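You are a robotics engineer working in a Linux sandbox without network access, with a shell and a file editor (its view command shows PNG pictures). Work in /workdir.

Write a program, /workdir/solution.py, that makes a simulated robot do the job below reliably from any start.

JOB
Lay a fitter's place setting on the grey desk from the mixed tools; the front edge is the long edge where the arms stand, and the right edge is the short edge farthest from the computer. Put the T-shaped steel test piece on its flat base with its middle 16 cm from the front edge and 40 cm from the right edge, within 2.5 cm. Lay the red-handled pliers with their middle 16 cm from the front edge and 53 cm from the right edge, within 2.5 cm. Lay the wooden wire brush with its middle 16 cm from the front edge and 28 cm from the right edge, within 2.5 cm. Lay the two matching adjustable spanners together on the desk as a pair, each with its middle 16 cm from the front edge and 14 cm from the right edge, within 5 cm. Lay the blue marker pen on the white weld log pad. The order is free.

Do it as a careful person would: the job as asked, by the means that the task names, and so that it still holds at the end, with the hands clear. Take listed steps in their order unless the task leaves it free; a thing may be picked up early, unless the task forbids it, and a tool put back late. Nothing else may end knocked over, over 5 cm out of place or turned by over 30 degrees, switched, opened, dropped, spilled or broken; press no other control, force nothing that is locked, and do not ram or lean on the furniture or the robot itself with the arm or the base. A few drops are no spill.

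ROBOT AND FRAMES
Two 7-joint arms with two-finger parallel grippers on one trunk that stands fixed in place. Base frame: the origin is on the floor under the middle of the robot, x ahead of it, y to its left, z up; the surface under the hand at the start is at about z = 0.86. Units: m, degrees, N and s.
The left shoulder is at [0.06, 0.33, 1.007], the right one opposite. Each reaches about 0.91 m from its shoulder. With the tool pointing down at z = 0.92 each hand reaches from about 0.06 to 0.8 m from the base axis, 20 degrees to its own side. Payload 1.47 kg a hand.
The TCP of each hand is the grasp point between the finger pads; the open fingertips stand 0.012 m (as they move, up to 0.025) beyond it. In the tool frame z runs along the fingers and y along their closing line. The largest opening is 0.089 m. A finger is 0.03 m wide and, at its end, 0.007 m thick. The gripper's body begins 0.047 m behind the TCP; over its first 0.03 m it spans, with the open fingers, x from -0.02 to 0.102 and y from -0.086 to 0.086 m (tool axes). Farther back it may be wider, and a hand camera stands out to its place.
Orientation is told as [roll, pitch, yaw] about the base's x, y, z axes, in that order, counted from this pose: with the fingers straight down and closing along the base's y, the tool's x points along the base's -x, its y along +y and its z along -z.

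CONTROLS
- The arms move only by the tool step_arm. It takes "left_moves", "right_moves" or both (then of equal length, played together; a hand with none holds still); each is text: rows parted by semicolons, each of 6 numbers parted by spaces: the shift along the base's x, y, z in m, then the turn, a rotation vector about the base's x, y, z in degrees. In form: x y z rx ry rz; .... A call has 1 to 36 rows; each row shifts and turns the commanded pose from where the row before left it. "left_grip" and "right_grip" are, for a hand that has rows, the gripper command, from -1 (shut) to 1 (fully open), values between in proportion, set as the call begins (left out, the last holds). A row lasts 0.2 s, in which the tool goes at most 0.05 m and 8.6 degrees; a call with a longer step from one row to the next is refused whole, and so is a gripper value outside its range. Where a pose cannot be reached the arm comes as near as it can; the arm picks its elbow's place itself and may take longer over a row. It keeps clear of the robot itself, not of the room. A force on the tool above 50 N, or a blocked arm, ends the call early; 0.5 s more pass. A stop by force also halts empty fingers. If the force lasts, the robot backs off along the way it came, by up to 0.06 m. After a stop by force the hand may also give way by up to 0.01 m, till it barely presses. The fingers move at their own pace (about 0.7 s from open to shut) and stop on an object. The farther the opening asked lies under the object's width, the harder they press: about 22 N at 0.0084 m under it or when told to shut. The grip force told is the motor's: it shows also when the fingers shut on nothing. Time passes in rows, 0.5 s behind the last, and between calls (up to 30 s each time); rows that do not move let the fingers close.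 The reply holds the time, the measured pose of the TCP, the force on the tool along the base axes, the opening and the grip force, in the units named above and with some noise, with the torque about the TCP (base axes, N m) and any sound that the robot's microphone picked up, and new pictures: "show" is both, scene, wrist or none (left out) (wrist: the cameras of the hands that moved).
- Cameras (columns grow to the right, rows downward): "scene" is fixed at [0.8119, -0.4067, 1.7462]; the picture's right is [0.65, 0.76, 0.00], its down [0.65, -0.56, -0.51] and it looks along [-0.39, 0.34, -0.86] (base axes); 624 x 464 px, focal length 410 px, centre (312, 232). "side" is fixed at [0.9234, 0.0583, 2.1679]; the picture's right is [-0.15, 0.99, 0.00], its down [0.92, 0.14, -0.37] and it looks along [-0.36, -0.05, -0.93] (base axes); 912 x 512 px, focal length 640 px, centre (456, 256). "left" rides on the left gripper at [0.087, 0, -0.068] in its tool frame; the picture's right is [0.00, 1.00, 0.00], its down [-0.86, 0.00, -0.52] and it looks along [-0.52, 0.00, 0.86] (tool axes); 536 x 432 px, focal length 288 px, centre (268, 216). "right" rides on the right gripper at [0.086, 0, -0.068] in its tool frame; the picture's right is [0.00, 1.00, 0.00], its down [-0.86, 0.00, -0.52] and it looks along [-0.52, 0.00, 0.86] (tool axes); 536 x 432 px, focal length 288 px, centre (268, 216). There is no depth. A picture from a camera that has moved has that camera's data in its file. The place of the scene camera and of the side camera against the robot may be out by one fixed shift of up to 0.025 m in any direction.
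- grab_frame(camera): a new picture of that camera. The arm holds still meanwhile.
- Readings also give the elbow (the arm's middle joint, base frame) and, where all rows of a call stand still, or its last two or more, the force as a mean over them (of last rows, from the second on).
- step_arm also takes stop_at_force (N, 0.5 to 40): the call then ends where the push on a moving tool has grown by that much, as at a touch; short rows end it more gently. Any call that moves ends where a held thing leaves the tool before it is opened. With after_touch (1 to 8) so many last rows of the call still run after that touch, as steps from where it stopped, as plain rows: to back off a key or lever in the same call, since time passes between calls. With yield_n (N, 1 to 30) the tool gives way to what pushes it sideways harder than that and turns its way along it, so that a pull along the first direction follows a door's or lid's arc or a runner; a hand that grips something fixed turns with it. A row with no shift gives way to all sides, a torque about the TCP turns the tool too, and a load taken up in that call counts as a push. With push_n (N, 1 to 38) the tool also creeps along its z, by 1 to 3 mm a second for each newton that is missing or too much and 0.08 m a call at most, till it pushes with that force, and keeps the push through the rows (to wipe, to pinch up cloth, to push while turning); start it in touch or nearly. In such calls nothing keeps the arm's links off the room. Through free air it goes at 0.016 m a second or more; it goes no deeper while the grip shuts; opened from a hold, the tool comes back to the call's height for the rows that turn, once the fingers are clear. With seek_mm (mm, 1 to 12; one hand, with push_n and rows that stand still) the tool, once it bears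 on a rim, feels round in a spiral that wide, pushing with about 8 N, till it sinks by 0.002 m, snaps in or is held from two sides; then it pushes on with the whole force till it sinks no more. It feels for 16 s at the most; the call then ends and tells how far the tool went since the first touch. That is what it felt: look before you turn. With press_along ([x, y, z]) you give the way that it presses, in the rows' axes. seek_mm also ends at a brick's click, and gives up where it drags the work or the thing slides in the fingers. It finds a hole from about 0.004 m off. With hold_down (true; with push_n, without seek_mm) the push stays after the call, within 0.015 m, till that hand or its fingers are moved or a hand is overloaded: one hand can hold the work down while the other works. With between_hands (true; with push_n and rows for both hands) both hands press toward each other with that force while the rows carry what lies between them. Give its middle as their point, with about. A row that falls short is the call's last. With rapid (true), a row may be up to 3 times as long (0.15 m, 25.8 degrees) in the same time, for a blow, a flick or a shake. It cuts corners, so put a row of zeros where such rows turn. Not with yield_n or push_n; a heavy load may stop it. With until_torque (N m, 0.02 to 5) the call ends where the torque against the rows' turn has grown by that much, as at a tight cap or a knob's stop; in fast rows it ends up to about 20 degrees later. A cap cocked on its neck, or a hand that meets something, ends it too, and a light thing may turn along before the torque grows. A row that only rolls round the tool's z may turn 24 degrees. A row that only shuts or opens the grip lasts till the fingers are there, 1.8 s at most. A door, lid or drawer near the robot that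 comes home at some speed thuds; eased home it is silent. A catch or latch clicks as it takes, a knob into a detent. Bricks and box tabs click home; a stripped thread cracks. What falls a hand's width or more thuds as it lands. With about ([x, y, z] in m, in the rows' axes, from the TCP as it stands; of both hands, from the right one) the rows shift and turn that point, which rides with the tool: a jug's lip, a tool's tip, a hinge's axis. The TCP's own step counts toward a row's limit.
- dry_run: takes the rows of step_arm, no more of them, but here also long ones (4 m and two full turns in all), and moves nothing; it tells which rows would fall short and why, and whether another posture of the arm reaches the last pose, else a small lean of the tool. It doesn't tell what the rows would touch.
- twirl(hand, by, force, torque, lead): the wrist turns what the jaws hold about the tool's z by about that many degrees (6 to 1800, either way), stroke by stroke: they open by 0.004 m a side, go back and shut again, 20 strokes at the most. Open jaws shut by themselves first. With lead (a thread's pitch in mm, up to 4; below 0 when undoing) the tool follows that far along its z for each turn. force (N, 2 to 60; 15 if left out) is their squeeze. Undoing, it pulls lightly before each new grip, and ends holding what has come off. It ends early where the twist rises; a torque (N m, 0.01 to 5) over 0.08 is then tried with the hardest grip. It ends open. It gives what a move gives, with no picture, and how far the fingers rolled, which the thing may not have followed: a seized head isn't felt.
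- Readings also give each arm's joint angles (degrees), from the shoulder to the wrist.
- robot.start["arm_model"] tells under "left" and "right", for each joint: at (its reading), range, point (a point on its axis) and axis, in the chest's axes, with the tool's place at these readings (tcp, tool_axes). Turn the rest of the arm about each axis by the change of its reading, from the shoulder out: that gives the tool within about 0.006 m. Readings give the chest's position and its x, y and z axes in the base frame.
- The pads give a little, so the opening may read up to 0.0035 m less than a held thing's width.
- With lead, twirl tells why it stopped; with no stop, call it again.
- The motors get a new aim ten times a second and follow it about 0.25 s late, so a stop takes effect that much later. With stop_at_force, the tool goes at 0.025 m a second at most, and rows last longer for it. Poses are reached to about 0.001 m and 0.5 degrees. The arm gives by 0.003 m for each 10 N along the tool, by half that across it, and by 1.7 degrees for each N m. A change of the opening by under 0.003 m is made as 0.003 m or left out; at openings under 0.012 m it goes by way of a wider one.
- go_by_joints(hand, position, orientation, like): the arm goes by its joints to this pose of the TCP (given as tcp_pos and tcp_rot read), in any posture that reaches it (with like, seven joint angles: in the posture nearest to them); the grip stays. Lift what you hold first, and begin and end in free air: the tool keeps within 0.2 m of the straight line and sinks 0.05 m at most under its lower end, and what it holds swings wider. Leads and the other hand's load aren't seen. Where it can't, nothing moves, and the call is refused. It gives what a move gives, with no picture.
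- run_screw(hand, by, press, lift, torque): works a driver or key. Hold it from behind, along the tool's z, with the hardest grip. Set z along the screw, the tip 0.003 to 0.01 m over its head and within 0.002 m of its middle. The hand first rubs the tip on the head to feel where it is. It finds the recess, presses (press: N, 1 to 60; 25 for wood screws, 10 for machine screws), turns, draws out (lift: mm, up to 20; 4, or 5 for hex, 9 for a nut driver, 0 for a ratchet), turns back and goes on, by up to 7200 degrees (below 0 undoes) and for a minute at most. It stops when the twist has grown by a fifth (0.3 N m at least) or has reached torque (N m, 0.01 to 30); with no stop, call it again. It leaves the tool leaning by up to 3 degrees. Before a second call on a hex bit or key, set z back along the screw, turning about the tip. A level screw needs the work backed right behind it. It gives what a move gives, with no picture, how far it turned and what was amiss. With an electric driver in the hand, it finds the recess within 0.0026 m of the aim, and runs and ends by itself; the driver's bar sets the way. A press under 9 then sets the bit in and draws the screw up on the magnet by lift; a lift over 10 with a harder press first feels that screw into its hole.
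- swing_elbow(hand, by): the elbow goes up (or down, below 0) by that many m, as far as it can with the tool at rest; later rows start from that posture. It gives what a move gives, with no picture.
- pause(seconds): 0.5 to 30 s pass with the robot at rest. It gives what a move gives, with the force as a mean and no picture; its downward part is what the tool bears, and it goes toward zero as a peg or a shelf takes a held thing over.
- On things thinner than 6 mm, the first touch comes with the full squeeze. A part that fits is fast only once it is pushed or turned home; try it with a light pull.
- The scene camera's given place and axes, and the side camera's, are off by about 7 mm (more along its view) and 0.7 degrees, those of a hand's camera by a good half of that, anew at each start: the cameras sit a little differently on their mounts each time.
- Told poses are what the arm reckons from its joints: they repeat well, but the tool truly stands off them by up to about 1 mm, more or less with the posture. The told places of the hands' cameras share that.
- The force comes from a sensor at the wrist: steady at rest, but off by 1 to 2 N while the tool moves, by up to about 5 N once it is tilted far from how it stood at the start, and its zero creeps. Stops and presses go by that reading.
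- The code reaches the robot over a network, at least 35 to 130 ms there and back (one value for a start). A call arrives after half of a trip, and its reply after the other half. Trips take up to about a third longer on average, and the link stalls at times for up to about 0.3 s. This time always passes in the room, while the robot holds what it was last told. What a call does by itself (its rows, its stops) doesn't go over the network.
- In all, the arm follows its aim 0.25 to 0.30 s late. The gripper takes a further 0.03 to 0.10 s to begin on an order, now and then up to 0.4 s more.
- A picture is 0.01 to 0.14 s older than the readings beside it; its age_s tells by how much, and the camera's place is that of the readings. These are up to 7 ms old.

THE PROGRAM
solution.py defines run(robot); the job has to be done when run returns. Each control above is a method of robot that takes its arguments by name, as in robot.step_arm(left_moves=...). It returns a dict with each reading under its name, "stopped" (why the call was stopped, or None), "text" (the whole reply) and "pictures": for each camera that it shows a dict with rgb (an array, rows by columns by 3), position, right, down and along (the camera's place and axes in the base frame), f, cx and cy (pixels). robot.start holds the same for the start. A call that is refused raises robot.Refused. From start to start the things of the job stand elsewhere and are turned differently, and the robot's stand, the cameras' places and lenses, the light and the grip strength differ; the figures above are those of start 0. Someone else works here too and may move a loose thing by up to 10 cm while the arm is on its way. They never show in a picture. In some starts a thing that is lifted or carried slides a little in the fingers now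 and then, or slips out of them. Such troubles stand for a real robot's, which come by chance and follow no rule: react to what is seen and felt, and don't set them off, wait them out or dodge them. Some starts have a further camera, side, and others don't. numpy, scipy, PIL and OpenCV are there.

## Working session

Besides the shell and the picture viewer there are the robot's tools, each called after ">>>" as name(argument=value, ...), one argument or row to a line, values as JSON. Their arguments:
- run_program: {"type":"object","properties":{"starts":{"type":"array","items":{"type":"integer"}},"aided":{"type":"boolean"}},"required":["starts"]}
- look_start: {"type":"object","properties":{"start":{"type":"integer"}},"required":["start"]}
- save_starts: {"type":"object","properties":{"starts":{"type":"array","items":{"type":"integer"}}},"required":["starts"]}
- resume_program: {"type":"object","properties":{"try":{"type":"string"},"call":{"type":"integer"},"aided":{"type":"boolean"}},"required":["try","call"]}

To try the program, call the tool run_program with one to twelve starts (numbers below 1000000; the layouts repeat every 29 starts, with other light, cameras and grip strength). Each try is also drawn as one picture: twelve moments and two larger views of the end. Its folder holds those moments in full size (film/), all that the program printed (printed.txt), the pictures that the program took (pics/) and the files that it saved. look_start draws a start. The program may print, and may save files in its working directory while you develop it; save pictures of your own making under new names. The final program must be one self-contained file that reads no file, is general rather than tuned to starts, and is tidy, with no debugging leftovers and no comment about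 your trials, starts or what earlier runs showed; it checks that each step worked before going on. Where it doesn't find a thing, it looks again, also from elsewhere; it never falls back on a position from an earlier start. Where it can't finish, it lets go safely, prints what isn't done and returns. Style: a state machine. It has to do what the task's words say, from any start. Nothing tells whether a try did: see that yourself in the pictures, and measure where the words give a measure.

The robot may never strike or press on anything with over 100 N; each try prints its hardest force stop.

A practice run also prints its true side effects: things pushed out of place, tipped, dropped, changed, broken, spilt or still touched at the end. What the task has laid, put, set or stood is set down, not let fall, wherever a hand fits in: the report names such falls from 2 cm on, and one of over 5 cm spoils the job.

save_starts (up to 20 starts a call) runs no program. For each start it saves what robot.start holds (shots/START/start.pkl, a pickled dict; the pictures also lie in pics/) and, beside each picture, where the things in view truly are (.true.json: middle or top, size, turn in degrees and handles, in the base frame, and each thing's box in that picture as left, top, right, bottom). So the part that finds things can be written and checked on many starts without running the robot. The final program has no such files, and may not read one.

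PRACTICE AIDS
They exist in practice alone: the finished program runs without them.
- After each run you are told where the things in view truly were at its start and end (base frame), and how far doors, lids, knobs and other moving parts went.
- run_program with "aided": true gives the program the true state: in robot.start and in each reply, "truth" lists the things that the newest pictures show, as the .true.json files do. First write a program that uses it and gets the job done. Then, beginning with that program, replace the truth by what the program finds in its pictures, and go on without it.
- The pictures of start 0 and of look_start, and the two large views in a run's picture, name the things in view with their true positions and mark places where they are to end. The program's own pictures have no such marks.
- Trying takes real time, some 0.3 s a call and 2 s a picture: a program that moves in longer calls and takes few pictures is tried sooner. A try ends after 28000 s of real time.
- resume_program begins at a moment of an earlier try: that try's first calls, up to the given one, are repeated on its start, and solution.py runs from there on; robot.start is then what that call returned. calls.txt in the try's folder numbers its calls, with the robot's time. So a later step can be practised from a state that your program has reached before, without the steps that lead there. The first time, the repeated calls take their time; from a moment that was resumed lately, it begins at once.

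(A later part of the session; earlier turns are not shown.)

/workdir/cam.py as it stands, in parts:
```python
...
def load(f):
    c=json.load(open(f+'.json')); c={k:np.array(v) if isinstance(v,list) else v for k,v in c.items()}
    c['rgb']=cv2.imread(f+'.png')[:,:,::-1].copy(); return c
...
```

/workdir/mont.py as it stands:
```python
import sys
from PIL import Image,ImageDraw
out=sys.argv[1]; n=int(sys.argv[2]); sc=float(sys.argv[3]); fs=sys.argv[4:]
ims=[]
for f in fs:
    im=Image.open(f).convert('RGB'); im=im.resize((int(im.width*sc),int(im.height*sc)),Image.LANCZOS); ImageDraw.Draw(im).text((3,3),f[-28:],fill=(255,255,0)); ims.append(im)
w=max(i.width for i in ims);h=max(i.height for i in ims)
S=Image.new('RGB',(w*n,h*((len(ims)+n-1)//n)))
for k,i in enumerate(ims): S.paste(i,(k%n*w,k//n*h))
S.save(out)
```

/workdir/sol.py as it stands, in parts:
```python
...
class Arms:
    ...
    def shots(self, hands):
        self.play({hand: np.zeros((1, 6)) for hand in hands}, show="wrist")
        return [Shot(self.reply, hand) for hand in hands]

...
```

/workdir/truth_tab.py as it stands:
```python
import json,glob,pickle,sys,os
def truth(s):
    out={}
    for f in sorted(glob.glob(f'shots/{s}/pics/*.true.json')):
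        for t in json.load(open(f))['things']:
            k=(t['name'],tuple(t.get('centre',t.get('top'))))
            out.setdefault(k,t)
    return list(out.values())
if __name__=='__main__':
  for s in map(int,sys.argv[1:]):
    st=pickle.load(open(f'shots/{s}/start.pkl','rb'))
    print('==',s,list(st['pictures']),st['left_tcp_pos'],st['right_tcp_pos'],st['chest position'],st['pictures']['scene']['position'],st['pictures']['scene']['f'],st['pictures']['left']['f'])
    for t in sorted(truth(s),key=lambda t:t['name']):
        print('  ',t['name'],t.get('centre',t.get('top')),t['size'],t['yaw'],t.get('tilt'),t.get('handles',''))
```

```bash
cd /workdir && grep -v "^      " runs/007_start1/printed.txt | cut -c1-250 | awk '/^   #/ && !/[a-z] [a-z]+ [a-z]+ [a-z]+/ {next} {print}' | head -90
```

```text
SURVEY -> CHOOSE cpu8.3 desk [ 0.197 -0.448 -0.188]
CHOOSE -> APPROACH cpu0.5 PLAN pliers left grip [  0.008   0.      0.024   0.      0.    180.   ] from [ 0.6    0.141 -0.375] to [ 0.359  0.081 -0.188] cost 0.12 lift 28 turn 0
APPROACH -> GRASP cpu0.2 pliers [0.599 0.142 0.375] s0.86 err [-0.  0.  0.] z0.868 tilt1
GRASP -> CARRY cpu0.0 pliers [0.599 0.142 0.375] s0.86 err [-0.  0.  0.] z0.868 tilt1
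CARRY -> SET_DOWN cpu0.0 
SET_DOWN -> LET_GO cpu0.0 
LET_GO -> CHECK cpu0.0 
CHECK -> CHOOSE cpu0.2 pliers [0.36  0.081 0.   ] s0.88 err [-0. -0.  0.] z0.868 tilt1 offgoal [ 1. -1.] 0
CHOOSE -> APPROACH cpu0.5 PLAN adjustable spanner right grip [0.013 0.    0.028 0.    7.    0.   ] from [  0.796  -0.238 191.688] to [  0.358  -0.341 179.812] cost 0.46 lift 28 turn -12
APPROACH -> GRASP cpu0.4 adjustable spanner [  0.794  -0.237 192.062] s0.81 err [-2.  1.  1.] z0.868 tilt0
GRASP -> CARRY cpu0.0 adjustable spanner [  0.794  -0.237 192.062] s0.81 err [-2.  1.  1.] z0.868 tilt0
CARRY -> SET_DOWN cpu0.0 
SET_DOWN -> LET_GO cpu0.0 
LET_GO -> CHECK cpu0.0 
CHECK -> CHOOSE cpu0.4 adjustable spanner [  0.358  -0.339 180.375] s0.78 err [-2.  2.  1.] z0.868 tilt0 offgoal [1. 1.] 1
   dry: left hand would fall short: row 11, 12 (row 11: the arm would meet the other arm; short by 0.077 m and 0.0 degrees; no clear posture reaches the last pose from here; it does with the tool turned by [0.0, -15.0, 0.0] degrees about the base axe
CHOOSE -> APPROACH cpu0.5 PLAN adjustable spanner right grip [ 0.012  0.     0.029  0.    14.     0.   ] from [  0.747   0.006 190.   ] to [  0.358  -0.277 179.812] cost 0.78 lift 34 turn -10
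APPROACH -> GRASP cpu0.4 adjustable spanner [  0.749   0.005 191.312] s0.78 err [-0. -1.  1.] z0.868 tilt0
GRASP -> CARRY cpu0.0 adjustable spanner [  0.749   0.005 191.312] s0.78 err [-0. -1.  1.] z0.868 tilt0
CARRY -> SET_DOWN cpu0.0 
SET_DOWN -> LET_GO cpu0.0 
LET_GO -> CHECK cpu0.0 
CHECK -> CHOOSE cpu0.4 adjustable spanner [  0.357  -0.276 178.688] s0.70 err [-2.  0. -0.] z0.868 tilt0 offgoal [-1.  1.] -1
CHOOSE -> APPROACH cpu0.3 PLAN marker pen left grip [0.    0.    0.027 0.    0.    0.   ] from [  0.249   0.292 247.938] to [  0.701   0.285 187.938] cost 0.49 lift 30 turn -60
   #45 t102 l n11 g1.00 [0.246, 0.4218, 1.0949] [-0.5, -0.3, -134.8] F [-0.2, -0.1, 0.5] M [0.0, -0.03, 0.0] w 0.0888 0.0 J7 39.1 stopped in row 7 (left hand): the arm was blocked; the commanded pose is now the measured one
APPROACH -> SURVEY cpu0.0 marker pen [  0.249   0.292 247.938] s0.91 err [ 1.  0. -1.] z0.869 tilt0
SURVEY -> CHOOSE cpu7.2 desk [ 0.197 -0.448 -0.188]
CHOOSE -> APPROACH cpu0.3 PLAN marker pen left grip [0.    0.    0.027 0.    0.    0.   ] from [  0.249   0.292 248.312] to [  0.701   0.285 187.938] cost 0.49 lift 30 turn -60
APPROACH -> GRASP cpu0.3 marker pen [  0.25    0.291 248.688] s0.92 err [ 2. -1. -0.] z0.869 tilt0
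   #56 t130 l n19 g-0.19 [0.2615, 0.2919, 0.9743] [-0.7, 0.1, -111.7] F [-0.3, -0.1, 0.2] M [0.01, -0.04, 0.0] w 0.0365 0.1 J7 73.8 stopped in row 2 (left hand): the arm was blocked (forearm on something outside); the commanded pose is now the measur
GRASP -> LET_GO cpu0.0 marker pen [  0.25    0.291 248.688] s0.92 err [ 2. -1. -0.] z0.869 tilt0
LET_GO -> CHECK cpu0.0 
CHECK -> CHOOSE cpu0.3 marker pen [  0.249   0.291 248.5  ] s0.93 err [ 1. -1. -0.] z0.869 tilt0 offgoal [-452.    6.] 61
CHOOSE -> APPROACH cpu0.3 PLAN marker pen left grip [0.    0.    0.027 0.    0.    0.   ] from [  0.249   0.291 248.5  ] to [  0.701   0.285 187.938] cost 0.49 lift 30 turn -61
APPROACH -> GRASP cpu0.3 marker pen [  0.247   0.284 248.875] s0.92 err [-1. -8. -0.] z0.869 tilt0
   #64 t139 l n19 g-0.19 [0.2626, 0.2884, 0.9702] [-0.4, -0.1, -111.5] F [-0.2, 0.0, 0.0] M [-0.01, -0.03, 0.0] w 0.0355 0.1 J7 74.1 stopped in row 3 (left hand): the arm was blocked (forearm on something outside); the commanded pose is now the measu
GRASP -> LET_GO cpu0.0 marker pen [  0.247   0.284 248.875] s0.92 err [-1. -8. -0.] z0.869 tilt0
LET_GO -> CHECK cpu0.0 
CHECK -> CHOOSE cpu0.3 marker pen [  0.25    0.291 248.688] s0.93 err [ 2. -1. -0.] z0.869 tilt0 offgoal [-451.    6.] 61
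CHOOSE -> APPROACH cpu0.3 PLAN marker pen left grip [0.    0.    0.027 0.    0.    0.   ] from [  0.25    0.291 248.688] to [  0.701   0.285 187.938] cost 0.49 lift 30 turn -61
APPROACH -> GRASP cpu0.3 marker pen [  0.25    0.291 249.062] s0.93 err [ 2. -1.  0.] z0.869 tilt0
   #72 t149 l n18 g-0.19 [0.2627, 0.2897, 0.9673] [-0.4, 0.1, -111.6] F [0.0, -0.1, 0.2] M [-0.01, 0.0, -0.01] w 0.036 0.1 J7 73.7 stopped in row 4 (left hand): the arm was blocked (forearm on something outside); the commanded pose is now the measure
GRASP -> LET_GO cpu0.0 marker pen [  0.25    0.291 249.062] s0.93 err [ 2. -1.  0.] z0.869 tilt0
LET_GO -> CHECK cpu0.0 
CHECK -> CHOOSE cpu0.3 marker pen [  0.25    0.292 248.688] s0.93 err [ 2. -0. -0.] z0.869 tilt0 offgoal [-451.    7.] 61
CHOOSE -> APPROACH cpu0.3 PLAN marker pen left grip [0.    0.    0.027 0.    0.    0.   ] from [  0.25    0.292 248.688] to [  0.701   0.285 187.938] cost 0.49 lift 30 turn -61
APPROACH -> GRASP cpu0.3 marker pen [  0.246   0.285 248.125] s0.90 err [-2. -7. -1.] z0.869 tilt0
   #80 t160 l n19 g-0.19 [0.2634, 0.2889, 0.9663] [-0.5, 0.0, -111.5] F [-0.3, -0.3, 0.1] M [0.03, -0.05, 0.01] w 0.0355 0.1 J7 73.6 stopped in row 4 (left hand): the arm was blocked (forearm on something outside); the commanded pose is now the measu
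GRASP -> LET_GO cpu0.0 marker pen [  0.246   0.285 248.125] s0.90 err [-2. -7. -1.] z0.869 tilt0
LET_GO -> CHECK cpu0.0 
CHECK -> CHOOSE cpu0.3 marker pen [  0.25    0.292 248.688] s0.93 err [ 2. -0. -0.] z0.869 tilt0 offgoal [-451.    7.] 61
CHOOSE -> APPROACH cpu0.3 PLAN marker pen left grip [0.    0.    0.027 0.    0.    0.   ] from [  0.25    0.292 248.688] to [  0.701   0.285 187.938] cost 0.49 lift 30 turn -61
APPROACH -> GRASP cpu0.3 marker pen [  0.247   0.284 249.062] s0.91 err [-1. -8.  0.] z0.869 tilt0
   #88 t170 l n18 g-0.19 [0.2613, 0.2881, 0.9737] [-0.7, 0.3, -111.3] F [-0.2, -0.2, 0.0] M [0.02, -0.02, -0.01] w 0.036 0.0 J7 73.5 stopped in row 2 (left hand): the arm was blocked (forearm on something outside); the commanded pose is now the measu
GRASP -> LET_GO cpu0.0 marker pen [  0.247   0.284 249.062] s0.91 err [-1. -8.  0.] z0.869 tilt0
LET_GO -> CHECK cpu0.0 
CHECK -> CHOOSE cpu0.3 marker pen [  0.249   0.292 248.5  ] s0.92 err [ 1. -0. -0.] z0.869 tilt0 offgoal [-452.    7.] 61
CHOOSE -> APPROACH cpu0.3 PLAN marker pen left grip [0.    0.    0.027 0.    0.    0.   ] from [  0.249   0.292 248.5  ] to [  0.701   0.285 187.938] cost 0.49 lift 30 turn -61
APPROACH -> GRASP cpu0.3 marker pen [  0.247   0.284 248.875] s0.90 err [-1. -8. -0.] z0.869 tilt0
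   #96 t180 l n18 g-0.19 [0.2608, 0.2867, 0.9697] [-0.7, 0.1, -111.5] F [-0.2, 0.0, 0.4] M [0.0, -0.03, 0.0] w 0.0355 0.1 J7 72.7 stopped in row 3 (left hand): the arm was blocked (forearm on something outside); the commanded pose is now the measured
GRASP -> LET_GO cpu0.0 marker pen [  0.247   0.284 248.875] s0.90 err [-1. -8. -0.] z0.869 tilt0
LET_GO -> CHECK cpu0.0 
CHECK -> CHOOSE cpu0.3 marker pen [  0.247   0.285 248.688] s0.88 err [-1. -7. -0.] z0.869 tilt0 offgoal [-454.    0.] 61
CHOOSE -> APPROACH cpu0.2 PLAN steel test piece right grip [  0.      0.005   0.041   0.      0.    180.   ] from [ 0.512 -0.027 89.625] to [ 0.359 -0.049 -0.188] cost 0.16 lift 28 turn -90
APPROACH -> GRASP cpu0.4 steel test piece [ 0.513 -0.027 90.188] s0.87 err [ 0. -1.  0.] z0.882 tilt0
GRASP -> CARRY cpu0.0 steel test piece [ 0.513 -0.027 90.188] s0.87 err [ 0. -1.  0.] z0.882 tilt0
CARRY -> SET_DOWN cpu0.0 
SET_DOWN -> LET_GO cpu0.0 
LET_GO -> CHECK cpu0.0 
CHECK -> CHOOSE cpu0.4 steel test piece [ 0.36  -0.048  0.   ] s0.81 err [-1. -0.  0.] z0.882 tilt0 offgoal [1. 0.] 0
CHOOSE -> APPROACH cpu0.1 PLAN wire brush right grip [  0.035   0.      0.039   0.      0.    180.   ] from [ 0.702 -0.358  0.562] to [ 0.358 -0.169 -0.188] cost 0.25 lift 28 turn -1
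APPROACH -> GRASP cpu0.3 wire brush [ 0.699 -0.359  0.   ] s0.91 err [-6.  0.  0.] z0.88 tilt0
GRASP -> LET_GO cpu0.0 wire brush [ 0.699 -0.359  0.   ] s0.91 err [-6.  0.  0.] z0.88 tilt0
LET_GO -> CHECK cpu0.0 
CHECK -> CHOOSE cpu0.3 wire brush [ 0.734 -0.419  5.75 ] s0.89 err [-7. -0.  1.] z0.88 tilt0 offgoal [ 376. -250.] 6
CHOOSE -> APPROACH cpu0.1 PLAN wire brush right grip [  0.039  -0.      0.041   0.     14.    180.   ] from [ 0.734 -0.419  5.75 ] to [ 0.358 -0.169 -0.188] cost 0.34 lift 28 turn -6
APPROACH -> GRASP cpu0.3 wire brush [ 0.742 -0.419  4.812] s0.95 err [ 1.  0. -0.] z0.88 tilt0
GRASP -> CARRY cpu0.0 wire brush [ 0.742 -0.419  4.812] s0.95 err [ 1.  0. -0.] z0.88 tilt0
CARRY -> SET_DOWN cpu0.0 
SET_DOWN -> LET_GO cpu0.0 
LET_GO -> CHECK cpu0.0 
CHECK -> CHOOSE cpu0.3 wire brush [ 0.359 -0.168 -0.188] s0.95 err [ 0.  0. -0.] z0.88 tilt0 offgoal [1. 1.] 0
CHOOSE -> SURVEY cpu0.0 
SURVEY -> CHOOSE cpu7.2 desk [ 0.197 -0.448 -0.188]
CHOOSE -> FINISH cpu0.0 
Not done: the marker pen is not at its place.
FINISH -> END cpu0.0 
```

View /workdir/runs/007_start1/film.png

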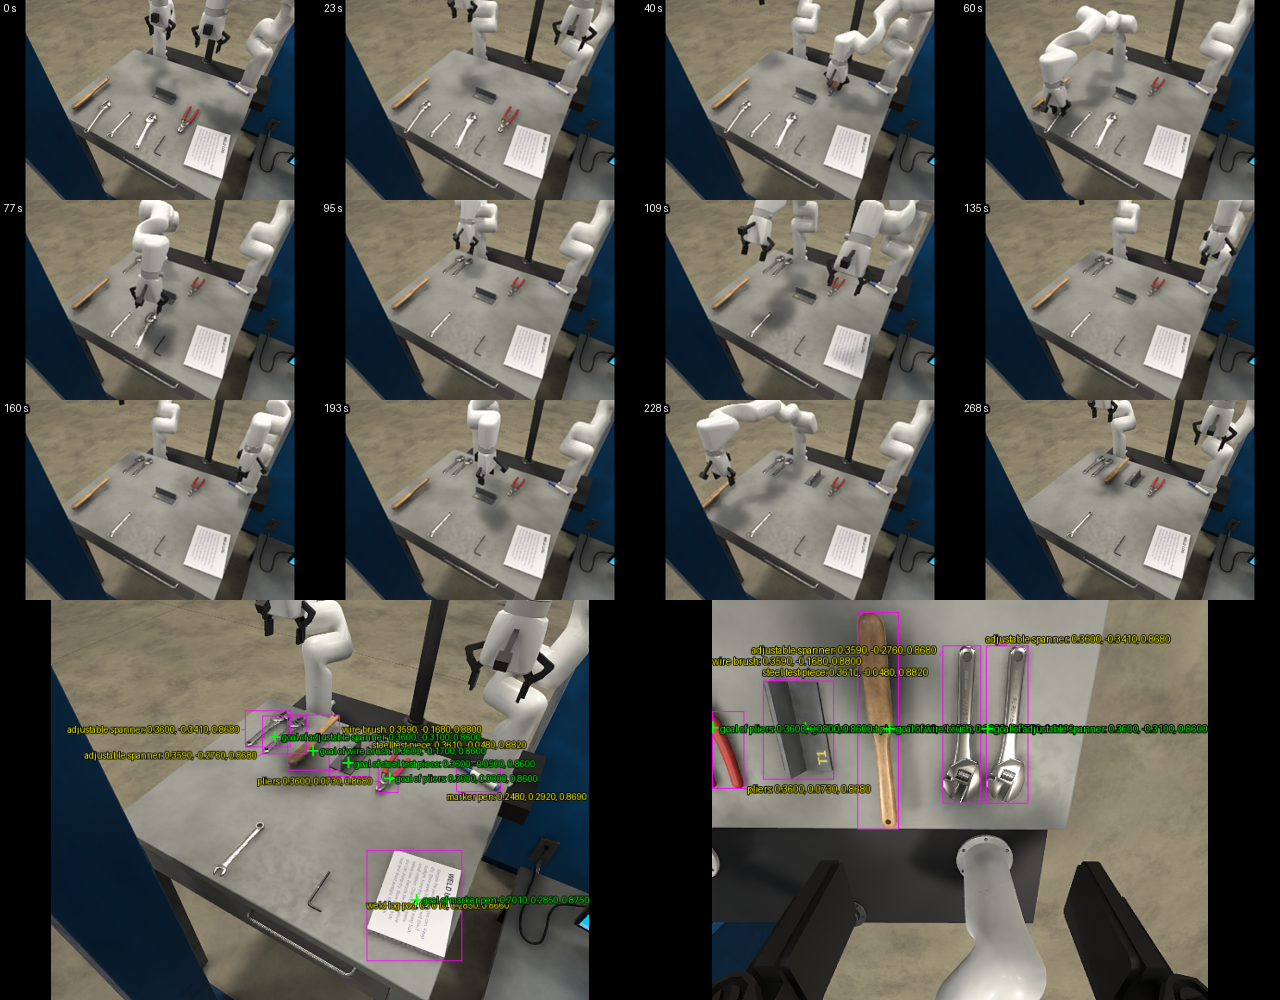

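```bash
cd /workdir && python3 - <<'E'
import pickle,numpy as np
for r in ('007_start1','007_start0'):
  S=pickle.load(open(f'runs/{r}/shots.pkl','rb'))
  for s in S:
    for h in s['pictures']:
        if h=='left' or s['n']<8: print(s['n'],s['state'],h,s[h+'_tcp_pos'],s[h+'_tcp_rot'],'elbow',s[h+'_elbow'],[round(j) for j in s[h+'_joint angles']])
E
grep -n "dry:" runs/007_start*/printed.txt | cut -c1-400; grep -n "^   #4[345] \|^   #56" runs/007_start1/printed.txt; python3 mont.py v/a.png 2 1.0 shots/1/pics/*scene.png shots/1/pics/*side.png 2>&1 | tail -1; ls shots/1/pics
```

```text
2 SURVEY right [0.5013, -0.2212, 1.1605] [0.1, 12.0, 179.9] elbow [0.0519, -0.3419, 1.3039] [25, -12, -8, 102, -5, 79, 18]
2 SURVEY left [0.4989, 0.2184, 1.1607] [-0.1, 12.2, 179.8] elbow [0.0481, 0.338, 1.3039] [20, -13, -4, 102, -4, 79, 17]
4 SURVEY right [0.6592, -0.2, 1.1399] [0.0, 34.1, -179.7] elbow [0.1211, -0.3131, 1.2981] [23, 2, -8, 100, -11, 46, 19]
4 SURVEY left [0.66, 0.2005, 1.1398] [0.1, 33.7, 179.9] elbow [0.123, 0.3129, 1.297] [18, 2, -4, 99, -10, 46, 19]
6 SURVEY right [0.3408, -0.2706, 1.1701] [0.0, 7.9, -180.0] elbow [-0.0692, -0.402, 1.266] [27, -40, -7, 119, -7, 93, 20]
6 SURVEY left [0.3397, 0.2695, 1.1706] [0.0, 8.3, 180.0] elbow [-0.0759, 0.3858, 1.2659] [21, -40, -4, 119, -5, 93, 17]
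10 APPROACH left [0.6079, 0.1418, 0.9745] [0.0, 0.0, -179.9] elbow [0.2049, 0.2758, 1.261] [21, 21, -3, 88, 1, 71, 18]
18 CHECK left [0.367, 0.0812, 0.9731] [0.2, -0.1, 179.9] elbow [0.0369, 0.3361, 1.304] [31, -14, 7, 131, 2, 63, 37]
47 SURVEY left [0.5006, 0.2193, 1.1598] [0.0, 11.9, -179.8] elbow [0.0521, 0.3401, 1.304] [23, -12, -6, 101, -5, 79, 18]
49 SURVEY left [0.6594, 0.1999, 1.1398] [-0.2, 34.0, 179.8] elbow [0.122, 0.3132, 1.2981] [21, 2, -7, 99, -11, 46, 20]
51 SURVEY left [0.3406, 0.2697, 1.17] [0.1, 8.0, 179.9] elbow [-0.0721, 0.393, 1.2661] [24, -40, -6, 119, -6, 93, 18]
55 APPROACH left [0.2511, 0.2918, 0.9766] [-0.4, 0.0, -111.7] elbow [-0.172, 0.3401, 1.193] [4, -62, 5, 159, 5, 83, 74]
60 CHECK left [0.262, 0.2913, 1.0641] [-0.6, 0.2, -111.7] elbow [-0.148, 0.334, 1.2202] [2, -54, 5, 142, 4, 93, 74]
63 APPROACH left [0.2499, 0.2907, 0.9758] [-0.6, -0.2, -111.7] elbow [-0.171, 0.339, 1.1941] [4, -61, 6, 159, 5, 83, 74]
68 CHECK left [0.2628, 0.2889, 1.0604] [-0.3, 0.0, -111.5] elbow [-0.149, 0.3331, 1.2189] [2, -55, 5, 143, 4, 92, 74]
71 APPROACH left [0.2502, 0.2907, 0.9755] [-0.6, -0.1, -111.5] elbow [-0.1709, 0.3381, 1.1941] [3, -61, 6, 159, 5, 83, 74]
76 CHECK left [0.2632, 0.2897, 1.0574] [-0.3, 0.1, -111.6] elbow [-0.1499, 0.3309, 1.2179] [2, -55, 6, 143, 4, 92, 74]
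79 APPROACH left [0.2507, 0.2905, 0.9758] [-0.6, 0.1, -111.5] elbow [-0.1708, 0.3359, 1.1941] [3, -61, 6, 159, 5, 82, 74]
84 CHECK left [0.2643, 0.2881, 1.0568] [-0.4, 0.0, -111.5] elbow [-0.149, 0.33, 1.2191] [2, -55, 6, 143, 5, 92, 74]
87 APPROACH left [0.2502, 0.2904, 0.9738] [-0.8, 0.0, -111.7] elbow [-0.1731, 0.332, 1.1929] [2, -61, 7, 159, 6, 83, 73]
92 CHECK left [0.2618, 0.2873, 1.0636] [-0.6, 0.3, -111.3] elbow [-0.149, 0.3259, 1.2191] [1, -55, 7, 142, 5, 93, 73]
95 APPROACH left [0.2502, 0.2906, 0.9745] [-0.8, -0.1, -111.8] elbow [-0.1719, 0.3278, 1.193] [1, -61, 7, 159, 6, 83, 72]
100 CHECK left [0.2613, 0.2863, 1.0595] [-0.7, 0.1, -111.5] elbow [-0.1499, 0.3231, 1.2181] [0, -55, 7, 143, 6, 93, 73]
134 SURVEY left [0.4999, 0.22, 1.1605] [0.0, 12.1, -179.9] elbow [0.0521, 0.3459, 1.3039] [29, -13, -11, 102, -6, 79, 18]
136 SURVEY left [0.6594, 0.2, 1.1395] [-0.2, 33.9, -180.0] elbow [0.122, 0.3118, 1.2979] [26, 2, -12, 99, -11, 46, 20]
138 SURVEY left [0.3403, 0.2705, 1.17] [0.1, 8.2, 179.8] elbow [-0.0682, 0.4081, 1.2641] [29, -40, -8, 119, -8, 93, 21]
2 SURVEY right [0.4992, -0.221, 1.1609] [0.0, 11.8, -180.0] elbow [0.0538, -0.352, 1.304] [35, -13, -16, 101, -8, 80, 19]
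2 SURVEY left [0.4995, 0.2193, 1.1593] [0.1, 11.7, -179.9] elbow [0.0531, 0.345, 1.304] [29, -13, -11, 102, -6, 80, 18]
4 SURVEY right [0.66, -0.1999, 1.14] [-0.2, 34.2, 179.9] elbow [0.121, -0.3111, 1.2979] [32, 2, -17, 99, -10, 45, 19]
4 SURVEY left [0.6603, 0.1997, 1.1397] [0.1, 34.4, -179.9] elbow [0.122, 0.3121, 1.2979] [26, 2, -12, 100, -11, 45, 20]
6 SURVEY right [0.3401, -0.27, 1.1695] [0.0, 7.9, -179.8] elbow [-0.0601, -0.424, 1.2629] [34, -41, -11, 119, -11, 94, 24]
6 SURVEY left [0.3399, 0.2692, 1.1705] [-0.3, 7.8, 179.8] elbow [-0.064, 0.4131, 1.2649] [31, -40, -9, 119, -9, 94, 22]
45 APPROACH left [0.4557, 0.3146, 0.9775] [0.0, 0.0, 160.4] elbow [0.0441, 0.3961, 1.297] [47, -19, -40, 130, -14, 66, -6]
53 CHECK left [0.5904, 0.1638, 0.9891] [0.1, 0.0, 172.9] elbow [0.1729, 0.246, 1.269] [50, 20, -39, 93, 13, 72, 2]
69 APPROACH left [0.3814, 0.1809, 0.9749] [0.0, -0.2, 179.9] elbow [0.027, 0.405, 1.293] [51, -25, -24, 138, -10, 66, 34]
77 CHECK left [0.3695, 0.0785, 0.9727] [-0.2, -0.2, 179.9] elbow [0.0601, 0.356, 1.303] [57, -14, -16, 130, -4, 64, 43]
91 SURVEY left [0.501, 0.2202, 1.1602] [0.0, 12.2, 179.7] elbow [0.0671, 0.383, 1.2999] [61, -16, -37, 101, -15, 81, 25]
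93 SURVEY left [0.6604, 0.2005, 1.1404] [0.1, 33.8, -179.9] elbow [0.1211, 0.3029, 1.2969] [57, 4, -44, 99, -7, 46, 18]
95 SURVEY left [0.3393, 0.2701, 1.1696] [0.0, 7.9, -180.0] elbow [-0.021, 0.4829, 1.2491] [56, -45, -22, 118, -20, 98, 35]
runs/007_start1/printed.txt:47:   dry: left hand would fall short: row 11, 12 (row 11: the arm would meet the other arm; short by 0.077 m and 0.0 degrees; no clear posture reaches the last pose from here; it does with the tool turned by [0.0, -15.0, 0.0] degrees about the base axes)
66:   #44 t100 r n11 g9.00 [0.2189, -0.52, 1.1804] [0.3, 0.1, 149.9] F [0.4, 0.0, 0.0] M [0.01, 0.05, 0.0] w 0.0883 0.0 J7 14.3 
67:   #45 t102 l n11 g1.00 [0.246, 0.4218, 1.0949] [-0.5, -0.3, -134.8] F [-0.2, -0.1, 0.5] M [0.0, -0.03, 0.0] w 0.0888 0.0 J7 39.1 stopped in row 7 (left hand): the arm was blocked; the commanded pose is now the measured one
83:   #56 t130 l n19 g-0.19 [0.2615, 0.2919, 0.9743] [-0.7, 0.1, -111.7] F [-0.3, -0.1, 0.2] M [0.01, -0.04, 0.0] w 0.0365 0.1 J7 73.8 stopped in row 2 (left hand): the arm was blocked (forearm on something outside); the commanded pose is now the measured one
000_left.json
000_left.png
000_left.true.json
000_right.json
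000_right.png
000_right.true.json
000_scene.json
000_scene.png
000_scene.true.json
000_side.json
000_side.png
000_side.true.json
```

View /workdir/v/a.png

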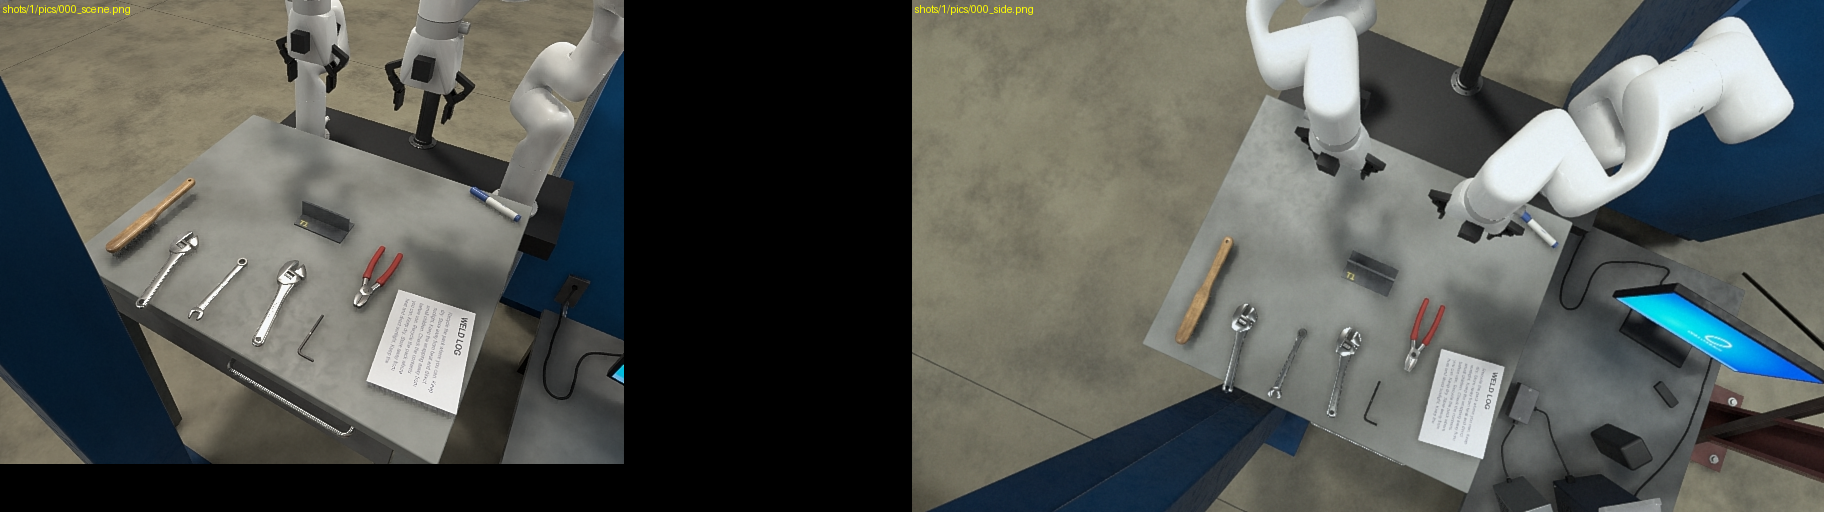

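```bash
cd /workdir && cat cam.py rect.py mont.py; python3 - <<'E'
from truth_tab import truth
import json
for s in range(29):
    t=[t for t in truth(s) if 'desk' in t['name']][0]['top']; print(s,round(t[0]-.34,3),round(t[1]-.3,3),end=' | ')
print(json.load(open('shots/1/pics/000_scene.true.json')).keys())
E
```

```text
import json,numpy as np,cv2
def load(f):
    c=json.load(open(f+'.json')); c={k:np.array(v) if isinstance(v,list) else v for k,v in c.items()}
    c['rgb']=cv2.imread(f+'.png')[:,:,::-1].copy(); return c
def ray(c,u,v):
    d=c['along']+c['right']*(u-c['cx'])/c['f']+c['down']*(v-c['cy'])/c['f']; return d/np.linalg.norm(d)
def onz(c,u,v,z):
    d=ray(c,u,v); return c['position']+d*(z-c['position'][2])/d[2]
def tri(obs):
    A=np.zeros((3,3));b=np.zeros(3)
    for c,u,v in obs:
        d=ray(c,u,v);M=np.eye(3)-np.outer(d,d);A+=M;b+=M@c['position']
    return np.linalg.solve(A,b)
def tri2(obs):
    A=np.zeros((2,2));b=np.zeros(2)
    for c,u,v in obs:
        d=ray(c,u,v)[:2];d/=np.linalg.norm(d);M=np.eye(2)-np.outer(d,d);A+=M;b+=M@c['position'][:2]
    return np.linalg.solve(A,b)
from cam import *
def rectify(c,cx,cy,yaw,z,w,h,res):
    a=np.radians(yaw); ex=np.array([np.cos(a),np.sin(a),0]); ey=np.array([-np.sin(a),np.cos(a),0])
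    W,H=int(w/res),int(h/res)
    o=np.array([cx,cy,z])-ex*(W-1)/2*res+ey*(H-1)/2*res-c['position']
    K=np.array([[c['f'],0,c['cx']-.5],[0,c['f'],c['cy']-.5],[0,0,1]])@np.array([c['right'],c['down'],c['along']])
    Hm=K@np.c_[ex*res,-ey*res,o]
    return cv2.warpPerspective(c['rgb'],Hm,(W,H),flags=cv2.INTER_CUBIC|cv2.WARP_INVERSE_MAP)
def grid(im,res,step=0.01):
    im=im.copy();H,W=im.shape[:2]
    for k in range(-20,21):
        u=int(round((W-1)/2+k*step/res)); v=int(round((H-1)/2-k*step/res))
        if 0<=u<W:
            im[::4,u]=(255,255,0) if k%5==0 else (0,255,255)
            if k%2==0: cv2.putText(im,str(k*10),(u-8,10),0,0.33,(255,255,0),1)
        if 0<=v<H:
            im[v,::4]=(255,255,0) if k%5==0 else (0,255,255)
            cv2.putText(im,str(k*10),(0,v+3),0,0.33,(255,255,0),1)
    return im
import sys
from PIL import Image,ImageDraw
out=sys.argv[1]; n=int(sys.argv[2]); sc=float(sys.argv[3]); fs=sys.argv[4:]
ims=[]
for f in fs:
    im=Image.open(f).convert('RGB'); im=im.resize((int(im.width*sc),int(im.height*sc)),Image.LANCZOS); ImageDraw.Draw(im).text((3,3),f[-28:],fill=(255,255,0)); ims.append(im)
w=max(i.width for i in ims);h=max(i.height for i in ims)
S=Image.new('RGB',(w*n,h*((len(ims)+n-1)//n)))
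for k,i in enumerate(ims): S.paste(i,(k%n*w,k//n*h))
S.save(out)
0 0.2 -0.45 | 1 0.2 -0.45 | 2 0.2 -0.4 | 3 0.25 -0.45 | 4 0.3 -0.4 | 5 0.2 -0.4 | 6 0.2 -0.45 | 7 0.25 -0.45 | 8 0.25 -0.5 | 9 0.2 -0.5 | 10 0.2 -0.4 | 11 0.25 -0.5 | 12 0.25 -0.45 | 13 0.2 -0.5 | 14 0.2 -0.4 | 15 0.25 -0.4 | 16 0.25 -0.45 | 17 0.25 -0.45 | 18 0.25 -0.4 | 19 0.2 -0.45 | 20 0.25 -0.35 | 21 0.2 -0.5 | 22 0.2 -0.4 | 23 0.25 -0.45 | 24 0.25 -0.45 | 25 0.2 -0.5 | 26 0.3 -0.4 | 27 0.25 -0.45 | 28 0.2 -0.4 | dict_keys(['time_s', 'things'])
```

```bash
cd /workdir && cat > t_cab.py <<'E'
from cam import *
from truth_tab import truth
import os,sys
ims=[]
for s in range(0,29):
  for cam in ('side',):
    f=f'shots/{s}/pics/000_{cam}'
    if not os.path.exists(f+'.png'): continue
    c=load(f); t=[t for t in truth(s) if 'desk' in t['name']][0]['top']; o=np.array(t[:2])-[.34,.3]
    # floor top view in desk frame: x -1.0..0.2, y 0.3..1.6
    X,Y=np.meshgrid(np.arange(-1.0,0.3,0.004),np.arange(0.3,1.6,0.004),indexing='ij')
    P=np.stack([X+o[0],Y+o[1],0*X],-1)-c['position']
    z=P@c['along']; u=P@c['right']/z*c['f']+c['cx']; v=P@c['down']/z*c['f']+c['cy']
    im=cv2.remap(c['rgb'],u.astype('f'),v.astype('f'),cv2.INTER_LINEAR)
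    im=np.clip(im.astype(float)*1.8,0,255).astype(np.uint8)
    for k in range(0,325,25): im[k,::5]=255; im[::5,k]=255
    cv2.putText(im,f"{s} {(c['position'][:2]-o).round(2)}",(3,318),0,0.4,(255,255,0),1)
    if (im.sum(2)>0).mean()>0.6: ims.append(im)
print(len(ims))
ims=ims[:8]
cv2.imwrite('v/a.png',np.vstack([np.hstack(ims[:4]),np.hstack(ims[4:8])])[:,:,::-1])
E
python3 t_cab.py
```

```text
28
```

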